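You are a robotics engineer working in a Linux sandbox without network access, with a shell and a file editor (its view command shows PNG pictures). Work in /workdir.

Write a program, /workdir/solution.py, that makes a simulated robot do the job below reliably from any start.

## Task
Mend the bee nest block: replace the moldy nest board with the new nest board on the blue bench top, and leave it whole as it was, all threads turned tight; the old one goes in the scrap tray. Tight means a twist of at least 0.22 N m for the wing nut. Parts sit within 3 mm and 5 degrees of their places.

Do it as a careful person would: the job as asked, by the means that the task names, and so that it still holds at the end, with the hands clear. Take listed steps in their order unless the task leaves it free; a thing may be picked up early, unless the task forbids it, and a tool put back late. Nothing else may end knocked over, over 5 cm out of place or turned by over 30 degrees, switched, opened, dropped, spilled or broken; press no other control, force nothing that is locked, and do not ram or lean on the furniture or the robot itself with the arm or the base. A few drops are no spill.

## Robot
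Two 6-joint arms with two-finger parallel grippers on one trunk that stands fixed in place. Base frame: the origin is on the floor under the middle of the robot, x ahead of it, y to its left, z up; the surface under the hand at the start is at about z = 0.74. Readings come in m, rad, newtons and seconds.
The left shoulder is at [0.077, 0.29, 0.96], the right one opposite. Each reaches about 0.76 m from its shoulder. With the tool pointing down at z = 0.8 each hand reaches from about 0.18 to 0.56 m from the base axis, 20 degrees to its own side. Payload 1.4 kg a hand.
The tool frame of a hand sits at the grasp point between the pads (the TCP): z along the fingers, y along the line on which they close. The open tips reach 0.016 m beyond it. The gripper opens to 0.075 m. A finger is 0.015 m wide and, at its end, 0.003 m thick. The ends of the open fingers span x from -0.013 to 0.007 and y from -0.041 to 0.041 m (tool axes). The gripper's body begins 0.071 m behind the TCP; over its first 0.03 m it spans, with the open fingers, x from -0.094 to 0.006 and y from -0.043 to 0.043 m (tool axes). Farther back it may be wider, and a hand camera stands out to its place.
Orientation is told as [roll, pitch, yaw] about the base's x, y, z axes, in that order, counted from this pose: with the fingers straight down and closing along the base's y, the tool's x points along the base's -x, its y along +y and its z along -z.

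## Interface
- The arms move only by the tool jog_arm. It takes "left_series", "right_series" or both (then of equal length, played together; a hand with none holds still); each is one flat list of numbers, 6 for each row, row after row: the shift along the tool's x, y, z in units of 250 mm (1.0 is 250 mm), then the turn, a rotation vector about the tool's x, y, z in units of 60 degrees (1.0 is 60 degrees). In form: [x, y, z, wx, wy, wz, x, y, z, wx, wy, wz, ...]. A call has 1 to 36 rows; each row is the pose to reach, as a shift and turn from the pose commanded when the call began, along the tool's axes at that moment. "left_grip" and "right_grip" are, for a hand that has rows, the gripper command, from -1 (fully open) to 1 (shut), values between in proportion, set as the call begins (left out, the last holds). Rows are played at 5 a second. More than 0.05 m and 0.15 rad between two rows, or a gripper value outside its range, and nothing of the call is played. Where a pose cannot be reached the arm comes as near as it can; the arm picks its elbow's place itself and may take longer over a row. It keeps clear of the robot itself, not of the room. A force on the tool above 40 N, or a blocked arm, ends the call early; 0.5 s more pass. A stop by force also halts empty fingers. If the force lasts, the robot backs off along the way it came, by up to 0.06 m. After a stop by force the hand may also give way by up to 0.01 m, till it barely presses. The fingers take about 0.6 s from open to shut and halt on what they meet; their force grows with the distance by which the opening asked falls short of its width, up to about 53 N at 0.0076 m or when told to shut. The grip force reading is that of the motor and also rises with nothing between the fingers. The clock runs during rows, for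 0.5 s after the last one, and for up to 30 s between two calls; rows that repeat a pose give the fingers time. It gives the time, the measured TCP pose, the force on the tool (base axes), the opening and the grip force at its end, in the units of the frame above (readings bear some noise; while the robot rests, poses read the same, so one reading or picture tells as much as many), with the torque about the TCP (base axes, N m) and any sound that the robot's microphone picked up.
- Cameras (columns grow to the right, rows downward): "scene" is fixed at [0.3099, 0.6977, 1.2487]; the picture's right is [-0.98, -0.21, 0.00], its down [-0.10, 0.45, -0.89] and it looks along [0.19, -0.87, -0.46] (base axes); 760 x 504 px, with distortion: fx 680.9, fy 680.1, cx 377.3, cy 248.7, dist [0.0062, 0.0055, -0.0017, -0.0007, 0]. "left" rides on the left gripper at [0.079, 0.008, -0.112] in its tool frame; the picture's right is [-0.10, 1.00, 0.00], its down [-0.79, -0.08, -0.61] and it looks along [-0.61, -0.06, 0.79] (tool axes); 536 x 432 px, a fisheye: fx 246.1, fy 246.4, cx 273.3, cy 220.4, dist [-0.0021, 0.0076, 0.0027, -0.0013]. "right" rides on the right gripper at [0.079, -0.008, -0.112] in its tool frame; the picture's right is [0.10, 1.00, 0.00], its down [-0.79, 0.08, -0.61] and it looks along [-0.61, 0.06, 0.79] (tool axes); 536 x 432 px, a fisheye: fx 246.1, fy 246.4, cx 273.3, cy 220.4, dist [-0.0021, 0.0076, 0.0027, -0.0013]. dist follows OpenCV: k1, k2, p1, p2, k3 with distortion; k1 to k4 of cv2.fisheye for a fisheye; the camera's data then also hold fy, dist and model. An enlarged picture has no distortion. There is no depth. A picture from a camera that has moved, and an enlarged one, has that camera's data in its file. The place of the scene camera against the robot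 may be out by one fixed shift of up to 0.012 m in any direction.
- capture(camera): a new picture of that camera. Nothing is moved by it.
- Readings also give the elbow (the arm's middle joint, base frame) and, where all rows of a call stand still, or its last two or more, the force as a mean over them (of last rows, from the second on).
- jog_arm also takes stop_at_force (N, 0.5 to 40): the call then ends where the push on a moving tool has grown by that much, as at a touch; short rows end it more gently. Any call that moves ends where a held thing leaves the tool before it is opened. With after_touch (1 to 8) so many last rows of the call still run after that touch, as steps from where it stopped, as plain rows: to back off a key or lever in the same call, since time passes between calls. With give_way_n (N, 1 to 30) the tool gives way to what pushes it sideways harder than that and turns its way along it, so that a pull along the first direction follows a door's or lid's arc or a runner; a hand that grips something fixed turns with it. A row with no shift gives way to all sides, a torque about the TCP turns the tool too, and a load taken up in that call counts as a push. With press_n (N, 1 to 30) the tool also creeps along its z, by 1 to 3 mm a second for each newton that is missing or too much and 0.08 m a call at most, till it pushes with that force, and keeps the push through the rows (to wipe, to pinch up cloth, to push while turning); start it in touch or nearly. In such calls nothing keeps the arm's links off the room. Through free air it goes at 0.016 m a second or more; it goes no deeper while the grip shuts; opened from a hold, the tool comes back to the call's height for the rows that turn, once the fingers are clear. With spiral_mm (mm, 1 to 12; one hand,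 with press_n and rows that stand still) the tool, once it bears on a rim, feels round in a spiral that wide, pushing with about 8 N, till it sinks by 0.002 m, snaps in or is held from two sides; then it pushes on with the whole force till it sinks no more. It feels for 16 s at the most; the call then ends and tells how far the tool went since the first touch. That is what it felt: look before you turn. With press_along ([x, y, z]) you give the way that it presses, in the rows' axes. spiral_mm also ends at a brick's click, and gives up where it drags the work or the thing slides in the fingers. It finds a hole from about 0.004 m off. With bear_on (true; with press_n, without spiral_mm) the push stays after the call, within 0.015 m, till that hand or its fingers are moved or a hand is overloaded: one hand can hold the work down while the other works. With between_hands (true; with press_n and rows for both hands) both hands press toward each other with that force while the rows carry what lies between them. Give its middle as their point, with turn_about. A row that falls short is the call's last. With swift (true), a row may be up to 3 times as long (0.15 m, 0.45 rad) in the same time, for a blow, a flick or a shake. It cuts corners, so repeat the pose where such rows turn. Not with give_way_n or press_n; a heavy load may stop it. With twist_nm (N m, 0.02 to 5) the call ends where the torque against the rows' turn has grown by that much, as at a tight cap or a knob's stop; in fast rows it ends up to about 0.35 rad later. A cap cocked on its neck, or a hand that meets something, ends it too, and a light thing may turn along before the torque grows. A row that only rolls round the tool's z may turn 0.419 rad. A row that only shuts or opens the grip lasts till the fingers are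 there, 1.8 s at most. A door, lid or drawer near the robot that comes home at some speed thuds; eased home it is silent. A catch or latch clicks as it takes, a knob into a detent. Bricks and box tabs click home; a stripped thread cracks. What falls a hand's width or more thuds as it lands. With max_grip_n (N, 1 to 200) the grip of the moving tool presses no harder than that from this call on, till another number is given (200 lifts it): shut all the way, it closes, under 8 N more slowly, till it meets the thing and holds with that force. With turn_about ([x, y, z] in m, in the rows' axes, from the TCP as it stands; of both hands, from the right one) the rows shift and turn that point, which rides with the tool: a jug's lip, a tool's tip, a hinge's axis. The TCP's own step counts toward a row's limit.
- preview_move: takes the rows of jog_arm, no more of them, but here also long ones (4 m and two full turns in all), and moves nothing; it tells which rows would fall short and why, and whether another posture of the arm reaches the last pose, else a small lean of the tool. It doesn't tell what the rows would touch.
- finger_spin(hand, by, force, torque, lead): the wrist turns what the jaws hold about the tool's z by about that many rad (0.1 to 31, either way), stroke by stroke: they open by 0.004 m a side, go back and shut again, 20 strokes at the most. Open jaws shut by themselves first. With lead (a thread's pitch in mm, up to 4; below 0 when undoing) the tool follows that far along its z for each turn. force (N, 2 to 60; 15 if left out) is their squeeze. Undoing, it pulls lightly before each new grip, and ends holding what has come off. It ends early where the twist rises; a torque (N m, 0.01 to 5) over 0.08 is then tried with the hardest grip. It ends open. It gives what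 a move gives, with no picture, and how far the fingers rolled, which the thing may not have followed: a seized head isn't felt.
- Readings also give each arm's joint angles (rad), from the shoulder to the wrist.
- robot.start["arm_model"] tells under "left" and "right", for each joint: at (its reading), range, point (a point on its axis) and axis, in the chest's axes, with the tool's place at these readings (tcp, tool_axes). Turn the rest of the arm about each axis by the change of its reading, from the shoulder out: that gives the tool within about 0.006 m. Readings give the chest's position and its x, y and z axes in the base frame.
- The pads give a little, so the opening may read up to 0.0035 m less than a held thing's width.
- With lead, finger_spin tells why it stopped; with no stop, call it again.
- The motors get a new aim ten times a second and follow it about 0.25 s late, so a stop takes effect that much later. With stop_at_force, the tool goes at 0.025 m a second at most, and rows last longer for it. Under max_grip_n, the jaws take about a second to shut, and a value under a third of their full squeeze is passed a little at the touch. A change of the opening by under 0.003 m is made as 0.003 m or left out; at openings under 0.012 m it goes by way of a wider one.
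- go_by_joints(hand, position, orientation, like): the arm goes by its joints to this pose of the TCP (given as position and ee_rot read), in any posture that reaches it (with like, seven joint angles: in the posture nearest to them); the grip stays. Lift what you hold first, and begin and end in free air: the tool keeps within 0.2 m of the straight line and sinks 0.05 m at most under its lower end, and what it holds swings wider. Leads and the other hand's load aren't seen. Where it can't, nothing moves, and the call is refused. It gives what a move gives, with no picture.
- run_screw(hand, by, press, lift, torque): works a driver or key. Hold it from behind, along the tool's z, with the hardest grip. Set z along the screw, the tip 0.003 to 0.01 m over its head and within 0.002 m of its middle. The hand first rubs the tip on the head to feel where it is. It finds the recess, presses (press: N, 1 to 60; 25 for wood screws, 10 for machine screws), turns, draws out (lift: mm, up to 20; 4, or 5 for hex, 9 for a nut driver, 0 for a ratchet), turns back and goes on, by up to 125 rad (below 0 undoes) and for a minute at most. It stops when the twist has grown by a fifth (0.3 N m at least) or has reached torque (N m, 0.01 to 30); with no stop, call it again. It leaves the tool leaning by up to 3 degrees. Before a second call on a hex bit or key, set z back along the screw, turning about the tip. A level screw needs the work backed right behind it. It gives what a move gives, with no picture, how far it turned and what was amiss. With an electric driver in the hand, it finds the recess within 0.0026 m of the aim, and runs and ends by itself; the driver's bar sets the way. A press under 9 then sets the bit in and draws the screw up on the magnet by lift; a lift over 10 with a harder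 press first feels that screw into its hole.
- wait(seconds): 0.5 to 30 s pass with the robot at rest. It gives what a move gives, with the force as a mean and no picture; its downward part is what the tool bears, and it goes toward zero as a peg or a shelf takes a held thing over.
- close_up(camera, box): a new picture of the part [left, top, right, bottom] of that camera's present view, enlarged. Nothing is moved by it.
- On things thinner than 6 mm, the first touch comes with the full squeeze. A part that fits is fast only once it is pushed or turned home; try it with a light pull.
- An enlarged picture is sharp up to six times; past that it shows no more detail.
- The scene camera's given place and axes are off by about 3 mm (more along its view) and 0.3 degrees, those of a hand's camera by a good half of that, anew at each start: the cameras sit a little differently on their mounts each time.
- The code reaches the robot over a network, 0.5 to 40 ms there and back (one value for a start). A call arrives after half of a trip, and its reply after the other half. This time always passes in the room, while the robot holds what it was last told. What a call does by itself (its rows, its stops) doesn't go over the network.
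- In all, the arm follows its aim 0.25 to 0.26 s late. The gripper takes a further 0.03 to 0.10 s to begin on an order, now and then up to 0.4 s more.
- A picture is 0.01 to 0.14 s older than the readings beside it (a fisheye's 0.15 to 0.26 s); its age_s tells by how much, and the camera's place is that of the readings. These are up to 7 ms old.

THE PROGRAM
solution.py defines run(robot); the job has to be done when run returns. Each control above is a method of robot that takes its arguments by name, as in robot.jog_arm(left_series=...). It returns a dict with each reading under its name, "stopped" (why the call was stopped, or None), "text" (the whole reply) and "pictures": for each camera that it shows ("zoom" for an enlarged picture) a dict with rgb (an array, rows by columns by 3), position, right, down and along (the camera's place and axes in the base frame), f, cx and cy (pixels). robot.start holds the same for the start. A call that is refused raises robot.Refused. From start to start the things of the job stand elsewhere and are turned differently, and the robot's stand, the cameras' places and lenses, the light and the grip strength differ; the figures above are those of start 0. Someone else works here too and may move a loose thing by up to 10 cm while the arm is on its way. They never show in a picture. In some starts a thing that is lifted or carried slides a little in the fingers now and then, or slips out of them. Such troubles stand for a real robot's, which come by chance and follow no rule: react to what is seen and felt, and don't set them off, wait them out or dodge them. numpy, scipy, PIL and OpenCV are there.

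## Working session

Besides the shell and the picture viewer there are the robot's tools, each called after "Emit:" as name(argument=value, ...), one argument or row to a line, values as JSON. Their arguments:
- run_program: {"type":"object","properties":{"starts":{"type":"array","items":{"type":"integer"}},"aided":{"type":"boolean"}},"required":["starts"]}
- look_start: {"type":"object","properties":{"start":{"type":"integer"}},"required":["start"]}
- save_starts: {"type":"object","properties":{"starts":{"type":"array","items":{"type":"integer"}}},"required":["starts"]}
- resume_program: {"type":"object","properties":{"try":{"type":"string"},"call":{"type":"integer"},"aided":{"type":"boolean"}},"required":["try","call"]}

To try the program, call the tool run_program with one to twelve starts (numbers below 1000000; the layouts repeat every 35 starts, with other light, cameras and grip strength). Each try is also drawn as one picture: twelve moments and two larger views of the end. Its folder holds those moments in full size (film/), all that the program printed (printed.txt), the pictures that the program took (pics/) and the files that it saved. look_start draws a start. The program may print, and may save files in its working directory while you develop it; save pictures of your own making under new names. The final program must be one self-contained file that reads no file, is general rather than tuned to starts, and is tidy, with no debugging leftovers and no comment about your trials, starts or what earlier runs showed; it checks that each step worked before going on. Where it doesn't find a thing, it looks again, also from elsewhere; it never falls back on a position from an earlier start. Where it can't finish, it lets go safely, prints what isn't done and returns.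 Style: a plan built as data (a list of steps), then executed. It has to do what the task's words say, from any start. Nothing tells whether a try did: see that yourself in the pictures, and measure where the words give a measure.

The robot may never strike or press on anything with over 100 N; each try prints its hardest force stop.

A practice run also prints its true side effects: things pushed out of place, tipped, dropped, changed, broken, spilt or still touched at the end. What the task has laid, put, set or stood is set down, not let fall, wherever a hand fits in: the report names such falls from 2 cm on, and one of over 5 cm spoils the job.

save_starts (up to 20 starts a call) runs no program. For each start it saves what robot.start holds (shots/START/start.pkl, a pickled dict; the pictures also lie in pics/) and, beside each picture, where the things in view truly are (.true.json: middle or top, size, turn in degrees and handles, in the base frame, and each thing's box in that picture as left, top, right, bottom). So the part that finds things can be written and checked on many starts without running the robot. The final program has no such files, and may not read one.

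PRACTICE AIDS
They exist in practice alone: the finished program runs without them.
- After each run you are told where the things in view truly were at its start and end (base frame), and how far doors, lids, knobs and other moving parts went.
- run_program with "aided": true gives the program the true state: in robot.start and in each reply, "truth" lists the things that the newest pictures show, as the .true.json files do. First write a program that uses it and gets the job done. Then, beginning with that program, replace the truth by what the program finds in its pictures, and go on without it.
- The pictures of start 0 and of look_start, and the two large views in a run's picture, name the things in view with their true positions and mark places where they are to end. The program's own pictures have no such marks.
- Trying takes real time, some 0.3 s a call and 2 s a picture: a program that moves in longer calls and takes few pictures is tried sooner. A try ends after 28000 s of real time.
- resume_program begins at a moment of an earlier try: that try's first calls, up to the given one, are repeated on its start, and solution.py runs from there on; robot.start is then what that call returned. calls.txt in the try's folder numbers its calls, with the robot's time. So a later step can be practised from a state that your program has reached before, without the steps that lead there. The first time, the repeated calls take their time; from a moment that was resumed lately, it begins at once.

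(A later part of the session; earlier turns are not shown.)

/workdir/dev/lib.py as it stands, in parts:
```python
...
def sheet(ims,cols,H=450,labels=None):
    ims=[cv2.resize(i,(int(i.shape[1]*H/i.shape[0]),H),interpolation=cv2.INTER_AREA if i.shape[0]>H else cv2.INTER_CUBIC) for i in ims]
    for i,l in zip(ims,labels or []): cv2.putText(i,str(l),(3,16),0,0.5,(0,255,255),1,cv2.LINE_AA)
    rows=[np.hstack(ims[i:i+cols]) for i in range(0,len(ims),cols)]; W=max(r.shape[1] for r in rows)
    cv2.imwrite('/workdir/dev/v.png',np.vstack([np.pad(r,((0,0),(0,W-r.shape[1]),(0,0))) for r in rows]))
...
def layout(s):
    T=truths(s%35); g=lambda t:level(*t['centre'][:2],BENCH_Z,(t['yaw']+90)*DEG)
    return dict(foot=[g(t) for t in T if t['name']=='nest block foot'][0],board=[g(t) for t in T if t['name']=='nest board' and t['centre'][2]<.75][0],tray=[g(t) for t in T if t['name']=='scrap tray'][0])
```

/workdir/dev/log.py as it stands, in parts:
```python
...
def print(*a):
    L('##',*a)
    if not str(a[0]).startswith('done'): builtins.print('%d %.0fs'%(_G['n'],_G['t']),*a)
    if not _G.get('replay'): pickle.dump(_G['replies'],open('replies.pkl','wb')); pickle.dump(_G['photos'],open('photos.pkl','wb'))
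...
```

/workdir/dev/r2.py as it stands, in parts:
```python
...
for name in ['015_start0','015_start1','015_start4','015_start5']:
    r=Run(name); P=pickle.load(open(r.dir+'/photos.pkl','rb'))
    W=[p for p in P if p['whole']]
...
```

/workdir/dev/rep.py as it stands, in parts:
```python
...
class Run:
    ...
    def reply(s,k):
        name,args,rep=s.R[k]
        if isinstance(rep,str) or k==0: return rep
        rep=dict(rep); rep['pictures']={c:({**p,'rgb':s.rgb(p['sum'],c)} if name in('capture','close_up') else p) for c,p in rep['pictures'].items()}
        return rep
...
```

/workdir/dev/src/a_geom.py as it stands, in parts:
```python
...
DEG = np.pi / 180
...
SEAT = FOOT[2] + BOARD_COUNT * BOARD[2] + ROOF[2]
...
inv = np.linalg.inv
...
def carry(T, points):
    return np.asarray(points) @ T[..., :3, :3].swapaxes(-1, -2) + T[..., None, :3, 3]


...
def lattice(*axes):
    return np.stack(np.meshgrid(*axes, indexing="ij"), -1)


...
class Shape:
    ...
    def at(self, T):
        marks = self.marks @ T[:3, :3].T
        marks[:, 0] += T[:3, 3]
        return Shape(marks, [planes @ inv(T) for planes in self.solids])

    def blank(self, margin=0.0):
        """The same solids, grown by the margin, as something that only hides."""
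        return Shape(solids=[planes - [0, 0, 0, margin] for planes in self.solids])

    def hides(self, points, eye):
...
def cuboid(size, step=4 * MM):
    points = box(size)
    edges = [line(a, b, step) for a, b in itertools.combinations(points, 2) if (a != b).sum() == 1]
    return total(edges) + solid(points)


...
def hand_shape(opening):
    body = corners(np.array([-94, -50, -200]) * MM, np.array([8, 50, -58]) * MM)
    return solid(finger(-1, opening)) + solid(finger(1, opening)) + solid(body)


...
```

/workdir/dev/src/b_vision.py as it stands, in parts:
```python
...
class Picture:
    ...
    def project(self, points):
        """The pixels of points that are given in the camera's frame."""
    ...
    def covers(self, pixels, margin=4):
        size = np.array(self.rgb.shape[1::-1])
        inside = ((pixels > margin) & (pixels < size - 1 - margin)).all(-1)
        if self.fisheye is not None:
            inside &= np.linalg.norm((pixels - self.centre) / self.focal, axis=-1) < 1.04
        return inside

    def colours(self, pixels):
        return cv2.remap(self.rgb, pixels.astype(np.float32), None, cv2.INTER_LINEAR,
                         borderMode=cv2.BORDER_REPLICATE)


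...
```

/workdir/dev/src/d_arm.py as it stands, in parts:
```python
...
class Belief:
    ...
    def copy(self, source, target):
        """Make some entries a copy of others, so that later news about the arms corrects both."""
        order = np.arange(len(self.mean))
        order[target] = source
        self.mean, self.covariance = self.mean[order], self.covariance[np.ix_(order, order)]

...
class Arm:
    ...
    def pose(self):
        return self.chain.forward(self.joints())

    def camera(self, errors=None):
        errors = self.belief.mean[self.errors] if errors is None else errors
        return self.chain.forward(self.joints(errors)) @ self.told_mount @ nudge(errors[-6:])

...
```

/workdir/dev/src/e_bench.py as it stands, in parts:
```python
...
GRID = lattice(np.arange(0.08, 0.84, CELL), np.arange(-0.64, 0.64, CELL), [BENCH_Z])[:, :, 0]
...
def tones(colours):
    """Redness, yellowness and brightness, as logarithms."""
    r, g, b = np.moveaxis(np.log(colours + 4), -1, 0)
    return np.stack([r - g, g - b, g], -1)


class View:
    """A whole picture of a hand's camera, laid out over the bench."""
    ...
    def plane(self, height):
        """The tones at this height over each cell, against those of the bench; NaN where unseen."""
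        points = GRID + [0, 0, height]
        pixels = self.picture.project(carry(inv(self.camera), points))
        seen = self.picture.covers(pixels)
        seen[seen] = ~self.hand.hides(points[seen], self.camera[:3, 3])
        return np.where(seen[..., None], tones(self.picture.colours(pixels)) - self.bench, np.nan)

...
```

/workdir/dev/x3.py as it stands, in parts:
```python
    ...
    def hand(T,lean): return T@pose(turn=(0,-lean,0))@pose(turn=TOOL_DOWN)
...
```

Emit:
run_program(
  starts=[0,1,2,3,4,5,6,7,8,9,10,11],
  aided=true,
)

```text
start 0: the program ran to its end; ended at 39 s after 37 calls; force stops 0; side effects: none; picture: runs/016_start0/film.png
truly, at the start (base frame, m): nest board middle [0.455, 0.035, 0.769], turned -30.0 degrees; nest board middle [0.455, 0.035, 0.784], turned -30.0 degrees; nest board middle [0.565, 0.191, 0.747], turned -88.0 degrees; nest board middle [0.455, 0.035, 0.814], turned -30.0 degrees; nest board middle [0.455, 0.035, 0.829], turned -30.0 degrees; roof board middle [0.455, 0.035, 0.845], turned -30.0 degrees; wing nut middle [0.426, -0.015, 0.862], turned -30.0 degrees; wing nut middle [0.484, 0.085, 0.862], turned -30.0 degrees; moldy nest board middle [0.455, 0.035, 0.799], turned -30.0 degrees; scrap tray top [0.561, -0.2, 0.744], turned -118.0 degrees; nest block foot middle [0.455, 0.035, 0.804], turned -30.0 degrees; escape cone middle [0.32, -0.4, 0.766], turned -90.0 degrees; scrap tray middle [0.561, -0.2, 0.751], turned -118.0 degrees; escape cone middle [0.32, -0.47, 0.766], turned -90.0 degrees
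truly, at the end (base frame, m): nest board middle [0.455, 0.035, 0.769], turned -30.0 degrees; nest board middle [0.455, 0.035, 0.784], turned -30.0 degrees; nest board middle [0.565, 0.191, 0.747], turned -88.0 degrees; nest board middle [0.455, 0.035, 0.814], turned -30.0 degrees; nest board middle [0.455, 0.035, 0.829], turned -30.0 degrees; roof board middle [0.455, 0.035, 0.845], turned -30.0 degrees; wing nut middle [0.426, -0.015, 0.862], turned -30.0 degrees; wing nut middle [0.484, 0.085, 0.862], turned -30.0 degrees; moldy nest board middle [0.455, 0.035, 0.799], turned -30.0 degrees; scrap tray top [0.561, -0.2, 0.744], turned -118.0 degrees; escape cone middle [0.32, -0.4, 0.766], turned -90.0 degrees; mini hive roof middle [0.37, 0.65, 0.755], turned -90.0 degrees; nest block foot middle [0.455, 0.035, 0.804], turned -30.0 degrees; frame feeder middle [0.55, 0.532, 0.795], turned -90.0 degrees; escape cone middle [0.32, -0.47, 0.766], turned -90.0 degrees; mini frame middle [0.55, 0.577, 0.795], turned -90.0 degrees
37 39s found []
37 39s end real 62 s

start 1: the program ran to its end; ended at 41 s after 40 calls; force stops 0; side effects: none; picture: runs/016_start1/film.png
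truly, at the start (base frame, m): nest board middle [0.405, 0.085, 0.769], turned -30.0 degrees; nest board middle [0.405, 0.085, 0.784], turned -30.0 degrees; nest board middle [0.375, 0.272, 0.747], turned 116.0 degrees; nest board middle [0.405, 0.085, 0.814], turned -30.0 degrees; nest board middle [0.405, 0.085, 0.829], turned -30.0 degrees; roof board middle [0.405, 0.085, 0.845], turned -30.0 degrees; wing nut middle [0.376, 0.035, 0.862], turned -30.0 degrees; wing nut middle [0.434, 0.135, 0.862], turned -30.0 degrees; moldy nest board middle [0.405, 0.085, 0.799], turned -30.0 degrees; scrap tray top [0.394, -0.133, 0.744], turned -94.0 degrees; scrap tray middle [0.394, -0.133, 0.751], turned -94.0 degrees; nest block foot middle [0.405, 0.085, 0.804], turned -30.0 degrees; escape cone middle [0.27, -0.35, 0.766], turned -90.0 degrees; escape cone middle [0.27, -0.42, 0.766], turned -90.0 degrees; short batten middle [0.457, -0.377, 0.749], turned 0.0 degrees; frame feeder middle [0.5, 0.583, 0.795], turned -90.0 degrees
truly, at the end (base frame, m): nest board middle [0.405, 0.085, 0.769], turned -30.0 degrees; nest board middle [0.405, 0.085, 0.784], turned -30.0 degrees; nest board middle [0.375, 0.272, 0.747], turned 116.0 degrees; nest board middle [0.405, 0.085, 0.814], turned -30.0 degrees; nest board middle [0.405, 0.085, 0.829], turned -30.0 degrees; roof board middle [0.405, 0.085, 0.845], turned -30.0 degrees; wing nut middle [0.376, 0.035, 0.862], turned -30.0 degrees; wing nut middle [0.434, 0.135, 0.862], turned -30.0 degrees; moldy nest board middle [0.405, 0.085, 0.799], turned -30.0 degrees; scrap tray top [0.394, -0.133, 0.744], turned -94.0 degrees; scrap tray middle [0.394, -0.133, 0.751], turned -94.0 degrees; escape cone middle [0.27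, -0.35, 0.766], turned -90.0 degrees; escape cone middle [0.27, -0.42, 0.766], turned -90.0 degrees; nest block foot middle [0.405, 0.085, 0.804], turned -30.0 degrees; frame feeder middle [0.5, 0.583, 0.795], turned -90.0 degrees; mini hive roof middle [0.32, 0.7, 0.755], turned -90.0 degrees
40 40s found []
40 40s end real 72 s

start 2: the program ran to its end; ended at 42 s after 41 calls; force stops 0; side effects: none; picture: runs/016_start2/film.png
truly, at the start (base frame, m): nest board middle [0.405, 0.085, 0.769], turned -30.0 degrees; nest board middle [0.405, 0.085, 0.784], turned -30.0 degrees; nest board middle [0.393, 0.307, 0.747], turned 68.0 degrees; nest board middle [0.405, 0.085, 0.814], turned -30.0 degrees; nest board middle [0.405, 0.085, 0.829], turned -30.0 degrees; roof board middle [0.405, 0.085, 0.845], turned -30.0 degrees; wing nut middle [0.376, 0.035, 0.862], turned -30.0 degrees; wing nut middle [0.434, 0.135, 0.862], turned -30.0 degrees; moldy nest board middle [0.405, 0.085, 0.799], turned -30.0 degrees; scrap tray top [0.46, -0.147, 0.744], turned -108.0 degrees; nest block foot middle [0.405, 0.085, 0.804], turned -30.0 degrees; scrap tray middle [0.46, -0.147, 0.751], turned -108.0 degrees; escape cone middle [0.27, -0.35, 0.766], turned -90.0 degrees; escape cone middle [0.27, -0.42, 0.766], turned -90.0 degrees; short batten middle [0.457, -0.377, 0.749], turned 0.0 degrees
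truly, at the end (base frame, m): nest board middle [0.405, 0.085, 0.769], turned -30.0 degrees; nest board middle [0.405, 0.085, 0.784], turned -30.0 degrees; nest board middle [0.393, 0.307, 0.747], turned 68.0 degrees; nest board middle [0.405, 0.085, 0.814], turned -30.0 degrees; nest board middle [0.405, 0.085, 0.829], turned -30.0 degrees; roof board middle [0.405, 0.085, 0.845], turned -30.0 degrees; wing nut middle [0.376, 0.035, 0.862], turned -30.0 degrees; wing nut middle [0.434, 0.135, 0.862], turned -30.0 degrees; moldy nest board middle [0.405, 0.085, 0.799], turned -30.0 degrees; scrap tray top [0.46, -0.147, 0.744], turned -108.0 degrees; escape cone middle [0.27, -0.35, 0.766], turned -90.0 degrees; scrap tray middle [0.46, -0.147, 0.751], turned -108.0 degrees; escape cone middle [0.27, -0.42, 0.766], turned -90.0 degrees; frame feeder middle [0.5, 0.582, 0.795], turned -90.0 degrees; mini hive roof middle [0.32, 0.7, 0.755], turned -90.0 degrees; nest block foot middle [0.405, 0.085, 0.804], turned -30.0 degrees
41 41s found []
41 41s end real 66 s

start 3: the program ran to its end; ended at 43 s after 44 calls; force stops 0; side effects: none; picture: runs/016_start3/film.png
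truly, at the start (base frame, m): nest board middle [0.455, 0.135, 0.769], turned -30.0 degrees; nest board middle [0.455, 0.135, 0.784], turned -30.0 degrees; nest board middle [0.436, 0.335, 0.747], turned 127.0 degrees; nest board middle [0.455, 0.135, 0.814], turned -30.0 degrees; nest board middle [0.455, 0.135, 0.829], turned -30.0 degrees; roof board middle [0.455, 0.135, 0.845], turned -30.0 degrees; wing nut middle [0.426, 0.085, 0.862], turned -30.0 degrees; wing nut middle [0.484, 0.185, 0.862], turned -30.0 degrees; moldy nest board middle [0.455, 0.135, 0.799], turned -30.0 degrees; scrap tray top [0.484, -0.138, 0.744], turned -92.0 degrees; nest block foot middle [0.455, 0.135, 0.804], turned -30.0 degrees; scrap tray middle [0.484, -0.138, 0.751], turned -92.0 degrees; escape cone middle [0.32, -0.3, 0.766], turned -90.0 degrees; escape cone middle [0.32, -0.37, 0.766], turned -90.0 degrees
truly, at the end (base frame, m): nest board middle [0.455, 0.135, 0.769], turned -30.0 degrees; nest board middle [0.455, 0.135, 0.784], turned -30.0 degrees; nest board middle [0.436, 0.335, 0.747], turned 127.0 degrees; nest board middle [0.455, 0.135, 0.814], turned -30.0 degrees; nest board middle [0.455, 0.135, 0.829], turned -30.0 degrees; roof board middle [0.455, 0.135, 0.845], turned -30.0 degrees; wing nut middle [0.426, 0.085, 0.862], turned -30.0 degrees; wing nut middle [0.484, 0.185, 0.862], turned -30.0 degrees; moldy nest board middle [0.455, 0.135, 0.799], turned -30.0 degrees; scrap tray top [0.484, -0.138, 0.744], turned -92.0 degrees; escape cone middle [0.32, -0.3, 0.766], turned -90.0 degrees; escape cone middle [0.32, -0.37, 0.766], turned -90.0 degrees; scrap tray middle [0.484, -0.138, 0.751], turned -92.0 degrees; short batten middle [0.507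, -0.327, 0.749], turned 0.0 degrees; mini hive roof middle [0.37, 0.75, 0.755], turned -90.0 degrees
44 42s found []
44 42s end real 70 s

start 4: the program ran to its end; ended at 47 s after 65 calls; force stops 0; side effects: none; picture: runs/016_start4/film.png
truly, at the start (base frame, m): nest board middle [0.405, -0.065, 0.769], turned -30.0 degrees; nest board middle [0.405, -0.065, 0.784], turned -30.0 degrees; nest board middle [0.436, 0.206, 0.747], turned -149.0 degrees; nest board middle [0.405, -0.065, 0.814], turned -30.0 degrees; nest board middle [0.405, -0.065, 0.829], turned -30.0 degrees; roof board middle [0.405, -0.065, 0.845], turned -30.0 degrees; wing nut middle [0.376, -0.115, 0.862], turned -30.0 degrees; wing nut middle [0.434, -0.015, 0.862], turned -30.0 degrees; moldy nest board middle [0.405, -0.065, 0.799], turned -30.0 degrees; scrap tray top [0.424, -0.326, 0.744], turned -100.0 degrees; nest block foot middle [0.405, -0.065, 0.804], turned -30.0 degrees; scrap tray middle [0.424, -0.326, 0.751], turned -100.0 degrees; escape cone middle [0.27, -0.5, 0.766], turned -90.0 degrees
truly, at the end (base frame, m): nest board middle [0.405, -0.065, 0.769], turned -30.0 degrees; nest board middle [0.405, -0.065, 0.784], turned -30.0 degrees; nest board middle [0.436, 0.206, 0.747], turned -149.0 degrees; nest board middle [0.405, -0.065, 0.814], turned -30.0 degrees; nest board middle [0.405, -0.065, 0.829], turned -30.0 degrees; roof board middle [0.405, -0.065, 0.845], turned -30.0 degrees; wing nut middle [0.376, -0.115, 0.862], turned -30.0 degrees; wing nut middle [0.434, -0.015, 0.862], turned -30.0 degrees; moldy nest board middle [0.405, -0.065, 0.799], turned -30.0 degrees; scrap tray top [0.424, -0.326, 0.744], turned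 -100.0 degrees; mini hive roof middle [0.32, 0.55, 0.755], turned -90.0 degrees; nest block foot middle [0.405, -0.065, 0.804], turned -30.0 degrees; frame feeder middle [0.5, 0.432, 0.795], turned -90.0 degrees; mini frame middle [0.5, 0.477, 0.795], turned -90.0 degrees; mini frame middle [0.5, 0.522, 0.795], turned -90.0 degrees; scrap tray middle [0.424, -0.326, 0.751], turned -100.0 degrees
65 46s found []
65 46s end real 112 s

start 5: the program ran to its end; ended at 42 s after 40 calls; force stops 0; side effects: none; picture: runs/016_start5/film.png
truly, at the start (base frame, m): nest board middle [0.505, 0.085, 0.769], turned -30.0 degrees; nest board middle [0.505, 0.085, 0.784], turned -30.0 degrees; nest board middle [0.509, 0.301, 0.747], turned 117.0 degrees; nest board middle [0.505, 0.085, 0.814], turned -30.0 degrees; nest board middle [0.505, 0.085, 0.829], turned -30.0 degrees; roof board middle [0.505, 0.085, 0.845], turned -30.0 degrees; wing nut middle [0.476, 0.035, 0.862], turned -30.0 degrees; wing nut middle [0.534, 0.135, 0.862], turned -30.0 degrees; moldy nest board middle [0.505, 0.085, 0.799], turned -30.0 degrees; scrap tray top [0.454, -0.112, 0.744], turned -95.0 degrees; scrap tray middle [0.454, -0.112, 0.751], turned -95.0 degrees; nest block foot middle [0.505, 0.085, 0.804], turned -30.0 degrees; escape cone middle [0.37, -0.35, 0.766], turned -90.0 degrees
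truly, at the end (base frame, m): nest board middle [0.505, 0.085, 0.769], turned -30.0 degrees; nest board middle [0.505, 0.085, 0.784], turned -30.0 degrees; nest board middle [0.509, 0.301, 0.747], turned 117.0 degrees; nest board middle [0.505, 0.085, 0.814], turned -30.0 degrees; nest board middle [0.505, 0.085, 0.829], turned -30.0 degrees; roof board middle [0.505, 0.085, 0.845], turned -30.0 degrees; wing nut middle [0.476, 0.035, 0.862], turned -30.0 degrees; wing nut middle [0.534, 0.135, 0.862], turned -30.0 degrees; moldy nest board middle [0.505, 0.085, 0.799], turned -30.0 degrees; scrap tray top [0.454, -0.112, 0.744], turned -95.0 degrees; escape cone middle [0.37, -0.35, 0.766], turned -90.0 degrees; scrap tray middle [0.454, -0.112, 0.751], turned -95.0 degrees; escape cone middle [0.37, -0.42, 0.766], turned -90.0 degrees; mini hive roof middle [0.42, 0.7, 0.755], turned -90.0 degrees
40 41s found []
40 41s end real 76 s

start 6: the program ran to its end; ended at 40 s after 40 calls; force stops 0; side effects: none; picture: runs/016_start6/film.png
truly, at the start (base frame, m): nest board middle [0.405, -0.065, 0.769], turned -30.0 degrees; nest board middle [0.405, -0.065, 0.784], turned -30.0 degrees; nest board middle [0.458, 0.15, 0.747], turned 21.0 degrees; nest board middle [0.405, -0.065, 0.814], turned -30.0 degrees; nest board middle [0.405, -0.065, 0.829], turned -30.0 degrees; roof board middle [0.405, -0.065, 0.845], turned -30.0 degrees; wing nut middle [0.376, -0.115, 0.862], turned -30.0 degrees; wing nut middle [0.434, -0.015, 0.862], turned -30.0 degrees; moldy nest board middle [0.405, -0.065, 0.799], turned -30.0 degrees; scrap tray top [0.401, -0.327, 0.744], turned -92.0 degrees; scrap tray middle [0.401, -0.327, 0.751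], turned -92.0 degrees; nest block foot middle [0.405, -0.065, 0.804], turned -30.0 degrees; escape cone middle [0.27, -0.5, 0.766], turned -90.0 degrees; short batten middle [0.457, -0.527, 0.749], turned 0.0 degrees; escape cone middle [0.27, -0.57, 0.766], turned -90.0 degrees; short batten middle [0.457, -0.58, 0.749], turned 0.0 degrees
truly, at the end (base frame, m): nest board middle [0.405, -0.065, 0.769], turned -30.0 degrees; nest board middle [0.405, -0.065, 0.784], turned -30.0 degrees; nest board middle [0.458, 0.15, 0.747], turned 21.0 degrees; nest board middle [0.405, -0.065, 0.814], turned -30.0 degrees; nest board middle [0.405, -0.065, 0.829], turned -30.0 degrees; roof board middle [0.405, -0.065, 0.845], turned -30.0 degrees; wing nut middle [0.376, -0.115, 0.862], turned -30.0 degrees; wing nut middle [0.434, -0.015, 0.862], turned -30.0 degrees; moldy nest board middle [0.405, -0.065, 0.799], turned -30.0 degrees; scrap tray top [0.401, -0.327, 0.744], turned -92.0 degrees; mini hive roof middle [0.32, 0.55, 0.755], turned -90.0 degrees; nest block foot middle [0.405, -0.065, 0.804], turned -30.0 degrees; mini frame middle [0.5, 0.477, 0.795], turned -90.0 degrees; frame feeder middle [0.5, 0.432, 0.795], turned -90.0 degrees; mini frame middle [0.5, 0.522, 0.795], turned -90.0 degrees; scrap tray middle [0.401, -0.327, 0.751], turned -92.0 degrees
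40 40s found []
40 40s end real 67 s

start 7: the program ran to its end; ended at 40 s after 39 calls; force stops 0; side effects: none; picture: runs/016_start7/film.png
truly, at the start (base frame, m): nest board middle [0.405, -0.015, 0.769], turned -30.0 degrees; nest board middle [0.405, -0.015, 0.784], turned -30.0 degrees; nest board middle [0.419, 0.199, 0.747], turned 138.0 degrees; nest board middle [0.405, -0.015, 0.814], turned -30.0 degrees; nest board middle [0.405, -0.015, 0.829], turned -30.0 degrees; roof board middle [0.405, -0.015, 0.845], turned -30.0 degrees; wing nut middle [0.376, -0.065, 0.862], turned -30.0 degrees; wing nut middle [0.434, 0.035, 0.862], turned -30.0 degrees; moldy nest board middle [0.405, -0.015, 0.799], turned -30.0 degrees; scrap tray top [0.355, -0.292, 0.744], turned -77.0 degrees; scrap tray middle [0.355, -0.292, 0.751], turned -77.0 degrees; nest block foot middle [0.405, -0.015, 0.804], turned -30.0 degrees; escape cone middle [0.27, -0.45, 0.766], turned -90.0 degrees; short batten middle [0.457, -0.477, 0.749], turned 0.0 degrees; escape cone middle [0.27, -0.52, 0.766], turned -90.0 degrees; leaflet middle [0.667, 0.062, 0.873], turned -99.0 degrees
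truly, at the end (base frame, m): nest board middle [0.405, -0.015, 0.769], turned -30.0 degrees; nest board middle [0.405, -0.015, 0.784], turned -30.0 degrees; nest board middle [0.419, 0.199, 0.747], turned 138.0 degrees; nest board middle [0.405, -0.015, 0.814], turned -30.0 degrees; nest board middle [0.405, -0.015, 0.829], turned -30.0 degrees; roof board middle [0.405, -0.015, 0.845], turned -30.0 degrees; wing nut middle [0.376, -0.065, 0.862], turned -30.0 degrees; wing nut middle [0.434, 0.035, 0.862], turned -30.0 degrees; moldy nest board middle [0.405, -0.015, 0.799], turned -30.0 degrees; scrap tray top [0.355, -0.292, 0.744], turned -77.0 degrees; mini hive roof middle [0.32, 0.6, 0.755], turned -90.0 degrees; scrap tray middle [0.355, -0.292, 0.751], turned -77.0 degrees; nest block foot middle [0.405, -0.015, 0.804], turned -30.0 degrees; frame feeder middle [0.5, 0.482, 0.795], turned -90.0 degrees; mini frame middle [0.5, 0.527, 0.795], turned -90.0 degrees; mini frame middle [0.5, 0.572, 0.795], turned -90.0 degrees
39 39s found []
39 39s end real 66 s

start 8: the program ran to its end; ended at 40 s after 37 calls; force stops 0; side effects: none; picture: runs/016_start8/film.png
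truly, at the start (base frame, m): nest board middle [0.405, 0.035, 0.769], turned -30.0 degrees; nest board middle [0.405, 0.035, 0.784], turned -30.0 degrees; nest board middle [0.349, 0.294, 0.747], turned 95.0 degrees; nest board middle [0.405, 0.035, 0.814], turned -30.0 degrees; nest board middle [0.405, 0.035, 0.829], turned -30.0 degrees; roof board middle [0.405, 0.035, 0.845], turned -30.0 degrees; wing nut middle [0.376, -0.015, 0.862], turned -30.0 degrees; wing nut middle [0.434, 0.085, 0.862], turned -30.0 degrees; moldy nest board middle [0.405, 0.035, 0.799], turned -30.0 degrees; scrap tray top [0.439, -0.235, 0.744], turned -97.0 degrees; nest block foot middle [0.405, 0.035, 0.804], turned -30.0 degrees; scrap tray middle [0.439, -0.235, 0.751], turned -97.0 degrees; escape cone middle [0.27, -0.4, 0.766], turned -90.0 degrees; short batten middle [0.457, -0.427, 0.749], turned 0.0 degrees; escape cone middle [0.27, -0.47, 0.766], turned -90.0 degrees; short batten middle [0.457, -0.48, 0.749], turned 0.0 degrees
truly, at the end (base frame, m): nest board middle [0.405, 0.035, 0.769], turned -30.0 degrees; nest board middle [0.405, 0.035, 0.784], turned -30.0 degrees; nest board middle [0.349, 0.294, 0.747], turned 95.0 degrees; nest board middle [0.405, 0.035, 0.814], turned -30.0 degrees; nest board middle [0.405, 0.035, 0.829], turned -30.0 degrees; roof board middle [0.405, 0.035, 0.845], turned -30.0 degrees; wing nut middle [0.376, -0.015, 0.862], turned -30.0 degrees; wing nut middle [0.434, 0.085, 0.862], turned -30.0 degrees; moldy nest board middle [0.405, 0.035, 0.799], turned -30.0 degrees; scrap tray top [0.439, -0.235, 0.744], turned -97.0 degrees; scrap tray middle [0.439, -0.235, 0.751], turned -97.0 degrees; escape cone middle [0.27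, -0.4, 0.766], turned -90.0 degrees; nest block foot middle [0.405, 0.035, 0.804], turned -30.0 degrees; mini hive roof middle [0.32, 0.65, 0.755], turned -90.0 degrees; frame feeder middle [0.5, 0.532, 0.795], turned -90.0 degrees; mini frame middle [0.5, 0.577, 0.795], turned -90.0 degrees
37 39s found []
37 39s end real 72 s

start 9: the program ran to its end; ended at 41 s after 40 calls; force stops 0; side effects: none; picture: runs/016_start9/film.png
truly, at the start (base frame, m): nest board middle [0.455, 0.085, 0.769], turned -30.0 degrees; nest board middle [0.455, 0.085, 0.784], turned -30.0 degrees; nest board middle [0.486, 0.276, 0.747], turned 116.0 degrees; nest board middle [0.455, 0.085, 0.814], turned -30.0 degrees; nest board middle [0.455, 0.085, 0.829], turned -30.0 degrees; roof board middle [0.455, 0.085, 0.845], turned -30.0 degrees; wing nut middle [0.426, 0.035, 0.862], turned -30.0 degrees; wing nut middle [0.484, 0.135, 0.862], turned -30.0 degrees; moldy nest board middle [0.455, 0.085, 0.799], turned -30.0 degrees; scrap tray top [0.422, -0.178, 0.744], turned -86.0 degrees; nest block foot middle [0.455, 0.085, 0.804], turned -30.0 degrees; scrap tray middle [0.422, -0.178, 0.751], turned -86.0 degrees; escape cone middle [0.32, -0.35, 0.766], turned -90.0 degrees; escape cone middle [0.32, -0.42, 0.766], turned -90.0 degrees
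truly, at the end (base frame, m): nest board middle [0.455, 0.085, 0.769], turned -30.0 degrees; nest board middle [0.455, 0.085, 0.784], turned -30.0 degrees; nest board middle [0.486, 0.276, 0.747], turned 116.0 degrees; nest board middle [0.455, 0.085, 0.814], turned -30.0 degrees; nest board middle [0.455, 0.085, 0.829], turned -30.0 degrees; roof board middle [0.455, 0.085, 0.845], turned -30.0 degrees; wing nut middle [0.426, 0.035, 0.862], turned -30.0 degrees; wing nut middle [0.484, 0.135, 0.862], turned -30.0 degrees; moldy nest board middle [0.455, 0.085, 0.799], turned -30.0 degrees; scrap tray top [0.422, -0.178, 0.744], turned -86.0 degrees; escape cone middle [0.32, -0.35, 0.766], turned -90.0 degrees; scrap tray middle [0.422, -0.178, 0.751], turned -86.0 degrees; escape cone middle [0.32, -0.42, 0.766], turned -90.0 degrees; mini hive roof middle [0.37, 0.7, 0.755], turned -90.0 degrees; nest block foot middle [0.455, 0.085, 0.804], turned -30.0 degrees; frame feeder middle [0.55, 0.582, 0.795], turned -90.0 degrees
40 40s found []
40 40s end real 72 s

start 10: the program ran to its end; ended at 41 s after 41 calls; force stops 0; side effects: none; picture: runs/016_start10/film.png
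truly, at the start (base frame, m): nest board middle [0.455, -0.065, 0.769], turned -30.0 degrees; nest board middle [0.455, -0.065, 0.784], turned -30.0 degrees; nest board middle [0.459, 0.123, 0.747], turned -101.0 degrees; nest board middle [0.455, -0.065, 0.814], turned -30.0 degrees; nest board middle [0.455, -0.065, 0.829], turned -30.0 degrees; roof board middle [0.455, -0.065, 0.845], turned -30.0 degrees; wing nut middle [0.426, -0.115, 0.862], turned -30.0 degrees; wing nut middle [0.484, -0.015, 0.862], turned -30.0 degrees; moldy nest board middle [0.455, -0.065, 0.799], turned -30.0 degrees; scrap tray top [0.463, -0.318, 0.744], turned -110.0 degrees; nest block foot middle [0.455, -0.065, 0.804], turned -30.0 degrees; scrap tray middle [0.463, -0.318, 0.751], turned -110.0 degrees; escape cone middle [0.32, -0.5, 0.766], turned -90.0 degrees
truly, at the end (base frame, m): nest board middle [0.455, -0.065, 0.769], turned -30.0 degrees; nest board middle [0.455, -0.065, 0.784], turned -30.0 degrees; nest board middle [0.459, 0.123, 0.747], turned -101.0 degrees; nest board middle [0.455, -0.065, 0.814], turned -30.0 degrees; nest board middle [0.455, -0.065, 0.829], turned -30.0 degrees; roof board middle [0.455, -0.065, 0.845], turned -30.0 degrees; wing nut middle [0.426, -0.115, 0.862], turned -30.0 degrees; wing nut middle [0.484, -0.015, 0.862], turned -30.0 degrees; moldy nest board middle [0.455, -0.065, 0.799], turned -30.0 degrees; scrap tray top [0.463, -0.318, 0.744], turned -110.0 degrees; mini hive roof middle [0.37, 0.55, 0.755], turned -90.0 degrees; nest block foot middle [0.455, -0.065, 0.804], turned -30.0 degrees; scrap tray middle [0.463, -0.318, 0.751], turned -110.0 degrees; mini frame middle [0.55, 0.477, 0.795], turned -90.0 degrees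; frame feeder middle [0.55, 0.432, 0.795], turned -90.0 degrees; mini frame middle [0.55, 0.522, 0.795], turned -90.0 degrees
41 41s found []
41 41s end real 72 s

start 11: the program ran to its end; ended at 41 s after 41 calls; force stops 0; side effects: none; picture: runs/016_start11/film.png
truly, at the start (base frame, m): nest board middle [0.405, 0.035, 0.769], turned -30.0 degrees; nest board middle [0.405, 0.035, 0.784], turned -30.0 degrees; nest board middle [0.317, 0.278, 0.747], turned -7.0 degrees; nest board middle [0.405, 0.035, 0.814], turned -30.0 degrees; nest board middle [0.405, 0.035, 0.829], turned -30.0 degrees; roof board middle [0.405, 0.035, 0.845], turned -30.0 degrees; wing nut middle [0.376, -0.015, 0.862], turned -30.0 degrees; wing nut middle [0.434, 0.085, 0.862], turned -30.0 degrees; moldy nest board middle [0.405, 0.035, 0.799], turned -30.0 degrees; scrap tray top [0.351, -0.242, 0.744], turned -79.0 degrees; scrap tray middle [0.351, -0.242, 0.751], turned -79.0 degrees; nest block foot middle [0.405, 0.035, 0.804], turned -30.0 degrees; escape cone middle [0.27, -0.4, 0.766], turned -90.0 degrees; escape cone middle [0.27, -0.47, 0.766], turned -90.0 degrees; short batten middle [0.457, -0.427, 0.749], turned 0.0 degrees
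truly, at the end (base frame, m): nest board middle [0.405, 0.035, 0.769], turned -30.0 degrees; nest board middle [0.405, 0.035, 0.784], turned -30.0 degrees; nest board middle [0.317, 0.278, 0.747], turned -7.0 degrees; nest board middle [0.405, 0.035, 0.814], turned -30.0 degrees; nest board middle [0.405, 0.035, 0.829], turned -30.0 degrees; roof board middle [0.405, 0.035, 0.845], turned -30.0 degrees; wing nut middle [0.376, -0.015, 0.862], turned -30.0 degrees; wing nut middle [0.434, 0.085, 0.862], turned -30.0 degrees; moldy nest board middle [0.405, 0.035, 0.799], turned -30.0 degrees; scrap tray top [0.351, -0.242, 0.744], turned -79.0 degrees; scrap tray middle [0.351, -0.242, 0.751], turned -79.0 degrees; escape cone middle [0.27, -0.4, 0.766], turned -90.0 degrees; mini hive roof middle [0.32, 0.65, 0.755], turned -90.0 degrees; nest block foot middle [0.405, 0.035, 0.804], turned -30.0 degrees; frame feeder middle [0.5, 0.532, 0.795], turned -90.0 degrees; mini frame middle [0.5, 0.577, 0.795], turned -90.0 degrees
41 40s found []
41 40s end real 71 s
```

```bash
cd /workdir/dev; cat > c4.py <<'EOF'
from rep import *
D=[]
for s in range(12):
    r=Run(f'016_start{s}'); P=pickle.load(open(r.dir+'/photos.pkl','rb')); Ly=layout(s)
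    for n,p in enumerate(p for p in P if p['whole']):
        D.append(dict(s=s,n=n,data=list(r.reply(p['k'])['pictures'].values())[0],p=p,Ly=Ly))
pickle.dump(D,open('/tmp/views.pkl','wb'))
rows={}
for d in D:
    p=Picture(d['data']); hand=hand_shape(.075).blank(.004).at(d['p']['tool']); V=View(p,d['p']['camera'],hand); Ly=d['Ly']
    blk=cuboid(np.array([.19,.1,.12])).at(Ly['foot']).blank(.01)
    def tone(T,xs,ys,z,own=False):
        P=carry(T,lattice(xs,ys,[z]).reshape(-1,3)); px=p.project(carry(inv(V.camera),P)); ok=p.covers(px)&~hand.hides(P,V.camera[:3,3])
        if not own: ok&=~blk.hides(P,V.camera[:3,3])
        if ok.mean()<.7: return None
        return np.median(tones(p.colours(px[ok][None]))[0],0)
    l=np.linspace
    blue=tone(pose((Ly['foot'][0,3]-.15,Ly['foot'][1,3]-.03,.74)),l(-.03,.03,9),l(-.08,.08,9),0)
    if d['n'] in (0,1,5,6): print(d['s'],d['n'],V.bench,blue)
    if blue is None: continue
    for k,v in dict(tray=tone(Ly['tray'],l(-.07,.07,9),l(-.035,.035,7),.004),board=tone(Ly['board'],l(-.05,.05,9),l(-.015,.015,17),.015),roof=tone(Ly['foot'],l(-.04,.04,9),l(-.01,.01,5),SEAT,True),
          foot=tone(Ly['foot'],l(-.06,.06,9),[.04*np.sign((inv(Ly['foot'])@V.camera)[1,3])],.022,True)).items():
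        if v is not None: v=v-V.bench; rows.setdefault(k,[]).append([np.arctan2(v[1],v[0])/DEG,np.hypot(*v[:2]),v[2]])
for k,v in rows.items():
    v=np.array(v); print(k,len(v)); print(np.percentile(v,[0,5,25,50,75,95,100],axis=0).T)
EOF
python3 c4.py
```

```text
0 0 [-0.03 -0.03  4.84] [-0.   -0.01  4.81]
0 1 [0.08 0.09 4.97] None
0 5 [-0.06 -0.05  4.93] [-0.04 -0.04  4.99]
0 6 [-0.06 -0.06  4.97] None
1 0 [-0.13 -0.15  4.97] [-0.1  -0.11  4.99]
1 1 [-0.01 -0.03  5.01] None
1 5 [-0.1  -0.13  5.03] [-0.07 -0.1   5.01]
1 6 [-0.1  -0.13  4.99] None
2 0 [-0.05 -0.03  5.08] [-0.02  0.01  5.16]
2 1 [0.06 0.08 5.05] None
2 5 [-0.05 -0.03  5.01] [-0.03 -0.01  5.02]
2 6 [-0.05 -0.03  5.02] None
3 0 [-0.13 -0.09  4.86] [-0.1  -0.07  4.84]
3 1 [-0.14 -0.1   4.98] [-0.11 -0.07  4.91]
3 5 [-0.01 -0.02  4.86] [0.02 0.01 4.9 ]
3 6 [-0.01 -0.02  4.94] None
4 0 [-0.11 -0.06  4.9 ] [-0.05 -0.    4.86]
4 1 [0.02 0.07 4.86] None
4 5 [-0.05 -0.04  5.02] [-0.03 -0.01  5.  ]
4 6 [-0.05 -0.04  5.15] None
5 0 [-0.06 -0.07  5.16] [-0.03 -0.04  5.17]
5 1 [-0.06 -0.07  5.18] [-0.04 -0.05  5.2 ]
5 5 [-0.06 -0.09  5.23] [-0.04 -0.08  5.3 ]
5 6 [-0.06 -0.09  5.23] None
6 0 [-0.07 -0.04  4.81] [-0.04 -0.01  4.73]
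6 1 [0.06 0.09 4.95] None
6 5 [-0.09 -0.05  4.8 ] [-0.06 -0.02  4.76]
6 6 [-0.09 -0.05  4.72] None
7 0 [-0.04 -0.04  4.94] [-0.    0.    4.88]
7 1 [0.08 0.09 4.84] None
7 5 [-0.1  -0.05  5.  ] [-0.08 -0.03  5.05]
7 6 [-0.1  -0.06  5.01] None
8 0 [-0.08 -0.04  5.01] [-0.05 -0.01  5.01]
8 1 [0.04 0.07 4.97] None
8 5 [-0.07 -0.04  5.04] [-0.05 -0.01  5.03]
8 6 [-0.07 -0.04  5.01] None
9 0 [-0.1  -0.06  4.96] [-0.07 -0.03  5.  ]
9 1 [0.01 0.05 4.89] [-0.08 -0.03  4.92]
9 5 [-0.1  -0.05  4.9 ] [-0.08 -0.02  4.9 ]
9 6 [-0.1  -0.05  4.87] None
10 0 [-0.09 -0.06  4.86] [-0.07 -0.04  4.85]
10 1 [0.04 0.05 5.05] None
10 5 [-0.1  -0.08  4.91] [-0.08 -0.07  4.81]
10 6 [-0.1  -0.08  5.  ] [-0.07 -0.06  5.03]
11 0 [-0.12 -0.07  5.03] [-0.09 -0.05  4.99]
11 1 [0.01 0.05 4.95] None
11 5 [-0.12 -0.09  4.8 ] [-0.1  -0.07  4.77]
11 6 [-0.12 -0.09  4.92] None
board 66
[[-106.85   52.72   55.58   57.23   59.05   62.13   63.55]
 [   0.01    0.32    0.44    0.5     0.52    0.54    0.57]
 [  -0.4    -0.11    0.04    0.14    0.2     0.23    0.3 ]]
foot 75
[[-8.44 36.38 52.86 53.86 54.8  55.87 58.9 ]
 [ 0.01  0.05  0.62  0.67  0.69  0.73  0.87]
 [-0.94 -0.4  -0.29 -0.2  -0.17 -0.07 -0.  ]]
roof 62
[[12.86 15.47 17.28 18.37 19.05 20.31 49.14]
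 [ 0.21  0.71  1.04  1.13  1.19  1.22  1.24]
 [-1.18 -0.74 -0.59 -0.53 -0.47 -0.32  0.01]]
tray 62
[[55.25 72.72 74.91 76.67 78.92 82.15 82.99]
 [ 0.02  0.43  0.81  0.93  1.07  1.24  1.4 ]
 [-0.24  0.26  0.35  0.38  0.41  0.45  0.48]]
```

```bash
cd /workdir/dev; cat > c5.py <<'EOF'
from rep import *
D=pickle.load(open('/tmp/views.pkl','rb')); ims=[];labs=[]
for d in D:
    if d['n'] not in (0,1,5,6) or d['s'] not in (0,2,3,4,6,10): continue
    p=Picture(d['data']); hand=hand_shape(.075).blank(.002).at(d['p']['tool']); V=View(p,d['p']['camera'],hand)
    V.bench=np.zeros(3); middle=np.linalg.norm(GRID[...,:2]-carry(V.camera,[(0,0,.4)])[0,:2],axis=2)<.3
    S=V.plane(0)[middle]; S=S[np.isfinite(S[:,0])]
    b=np.median(S[S[:,:2].sum(1)<np.percentile(S[:,:2].sum(1),20)],0)
    for _ in range(3): b=np.median(S[np.linalg.norm(S[:,:2]-b[:2],axis=1)<.07],0)
    V.bench=b; t=V.plane(0)
    blue=(np.linalg.norm(t[...,:2],axis=2)<.11)&(t[...,2]>-.9)&(t[...,2]<.35)
    grey=(np.linalg.norm(t[...,:2]-.12,axis=2)<.06)&(t[...,2]>-.5)&(t[...,2]<.3)
    rgb=p.colours(p.project(carry(inv(V.camera),GRID))).clip(0,255).astype('u1')[...,::-1].copy()
    rgb[blue,1]=np.minimum(rgb[blue,1]+60.,255); rgb[grey&~blue,2]=np.minimum(rgb[grey&~blue,2]+80.,255)
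    ims.append(rgb[::-1,::-1].copy()); labs.append(f"{d['s']} {d['n']} {b.round(2)}")
sheet(ims,4,240,labs)
EOF
python3 c5.py
```

```text
(no output)
```

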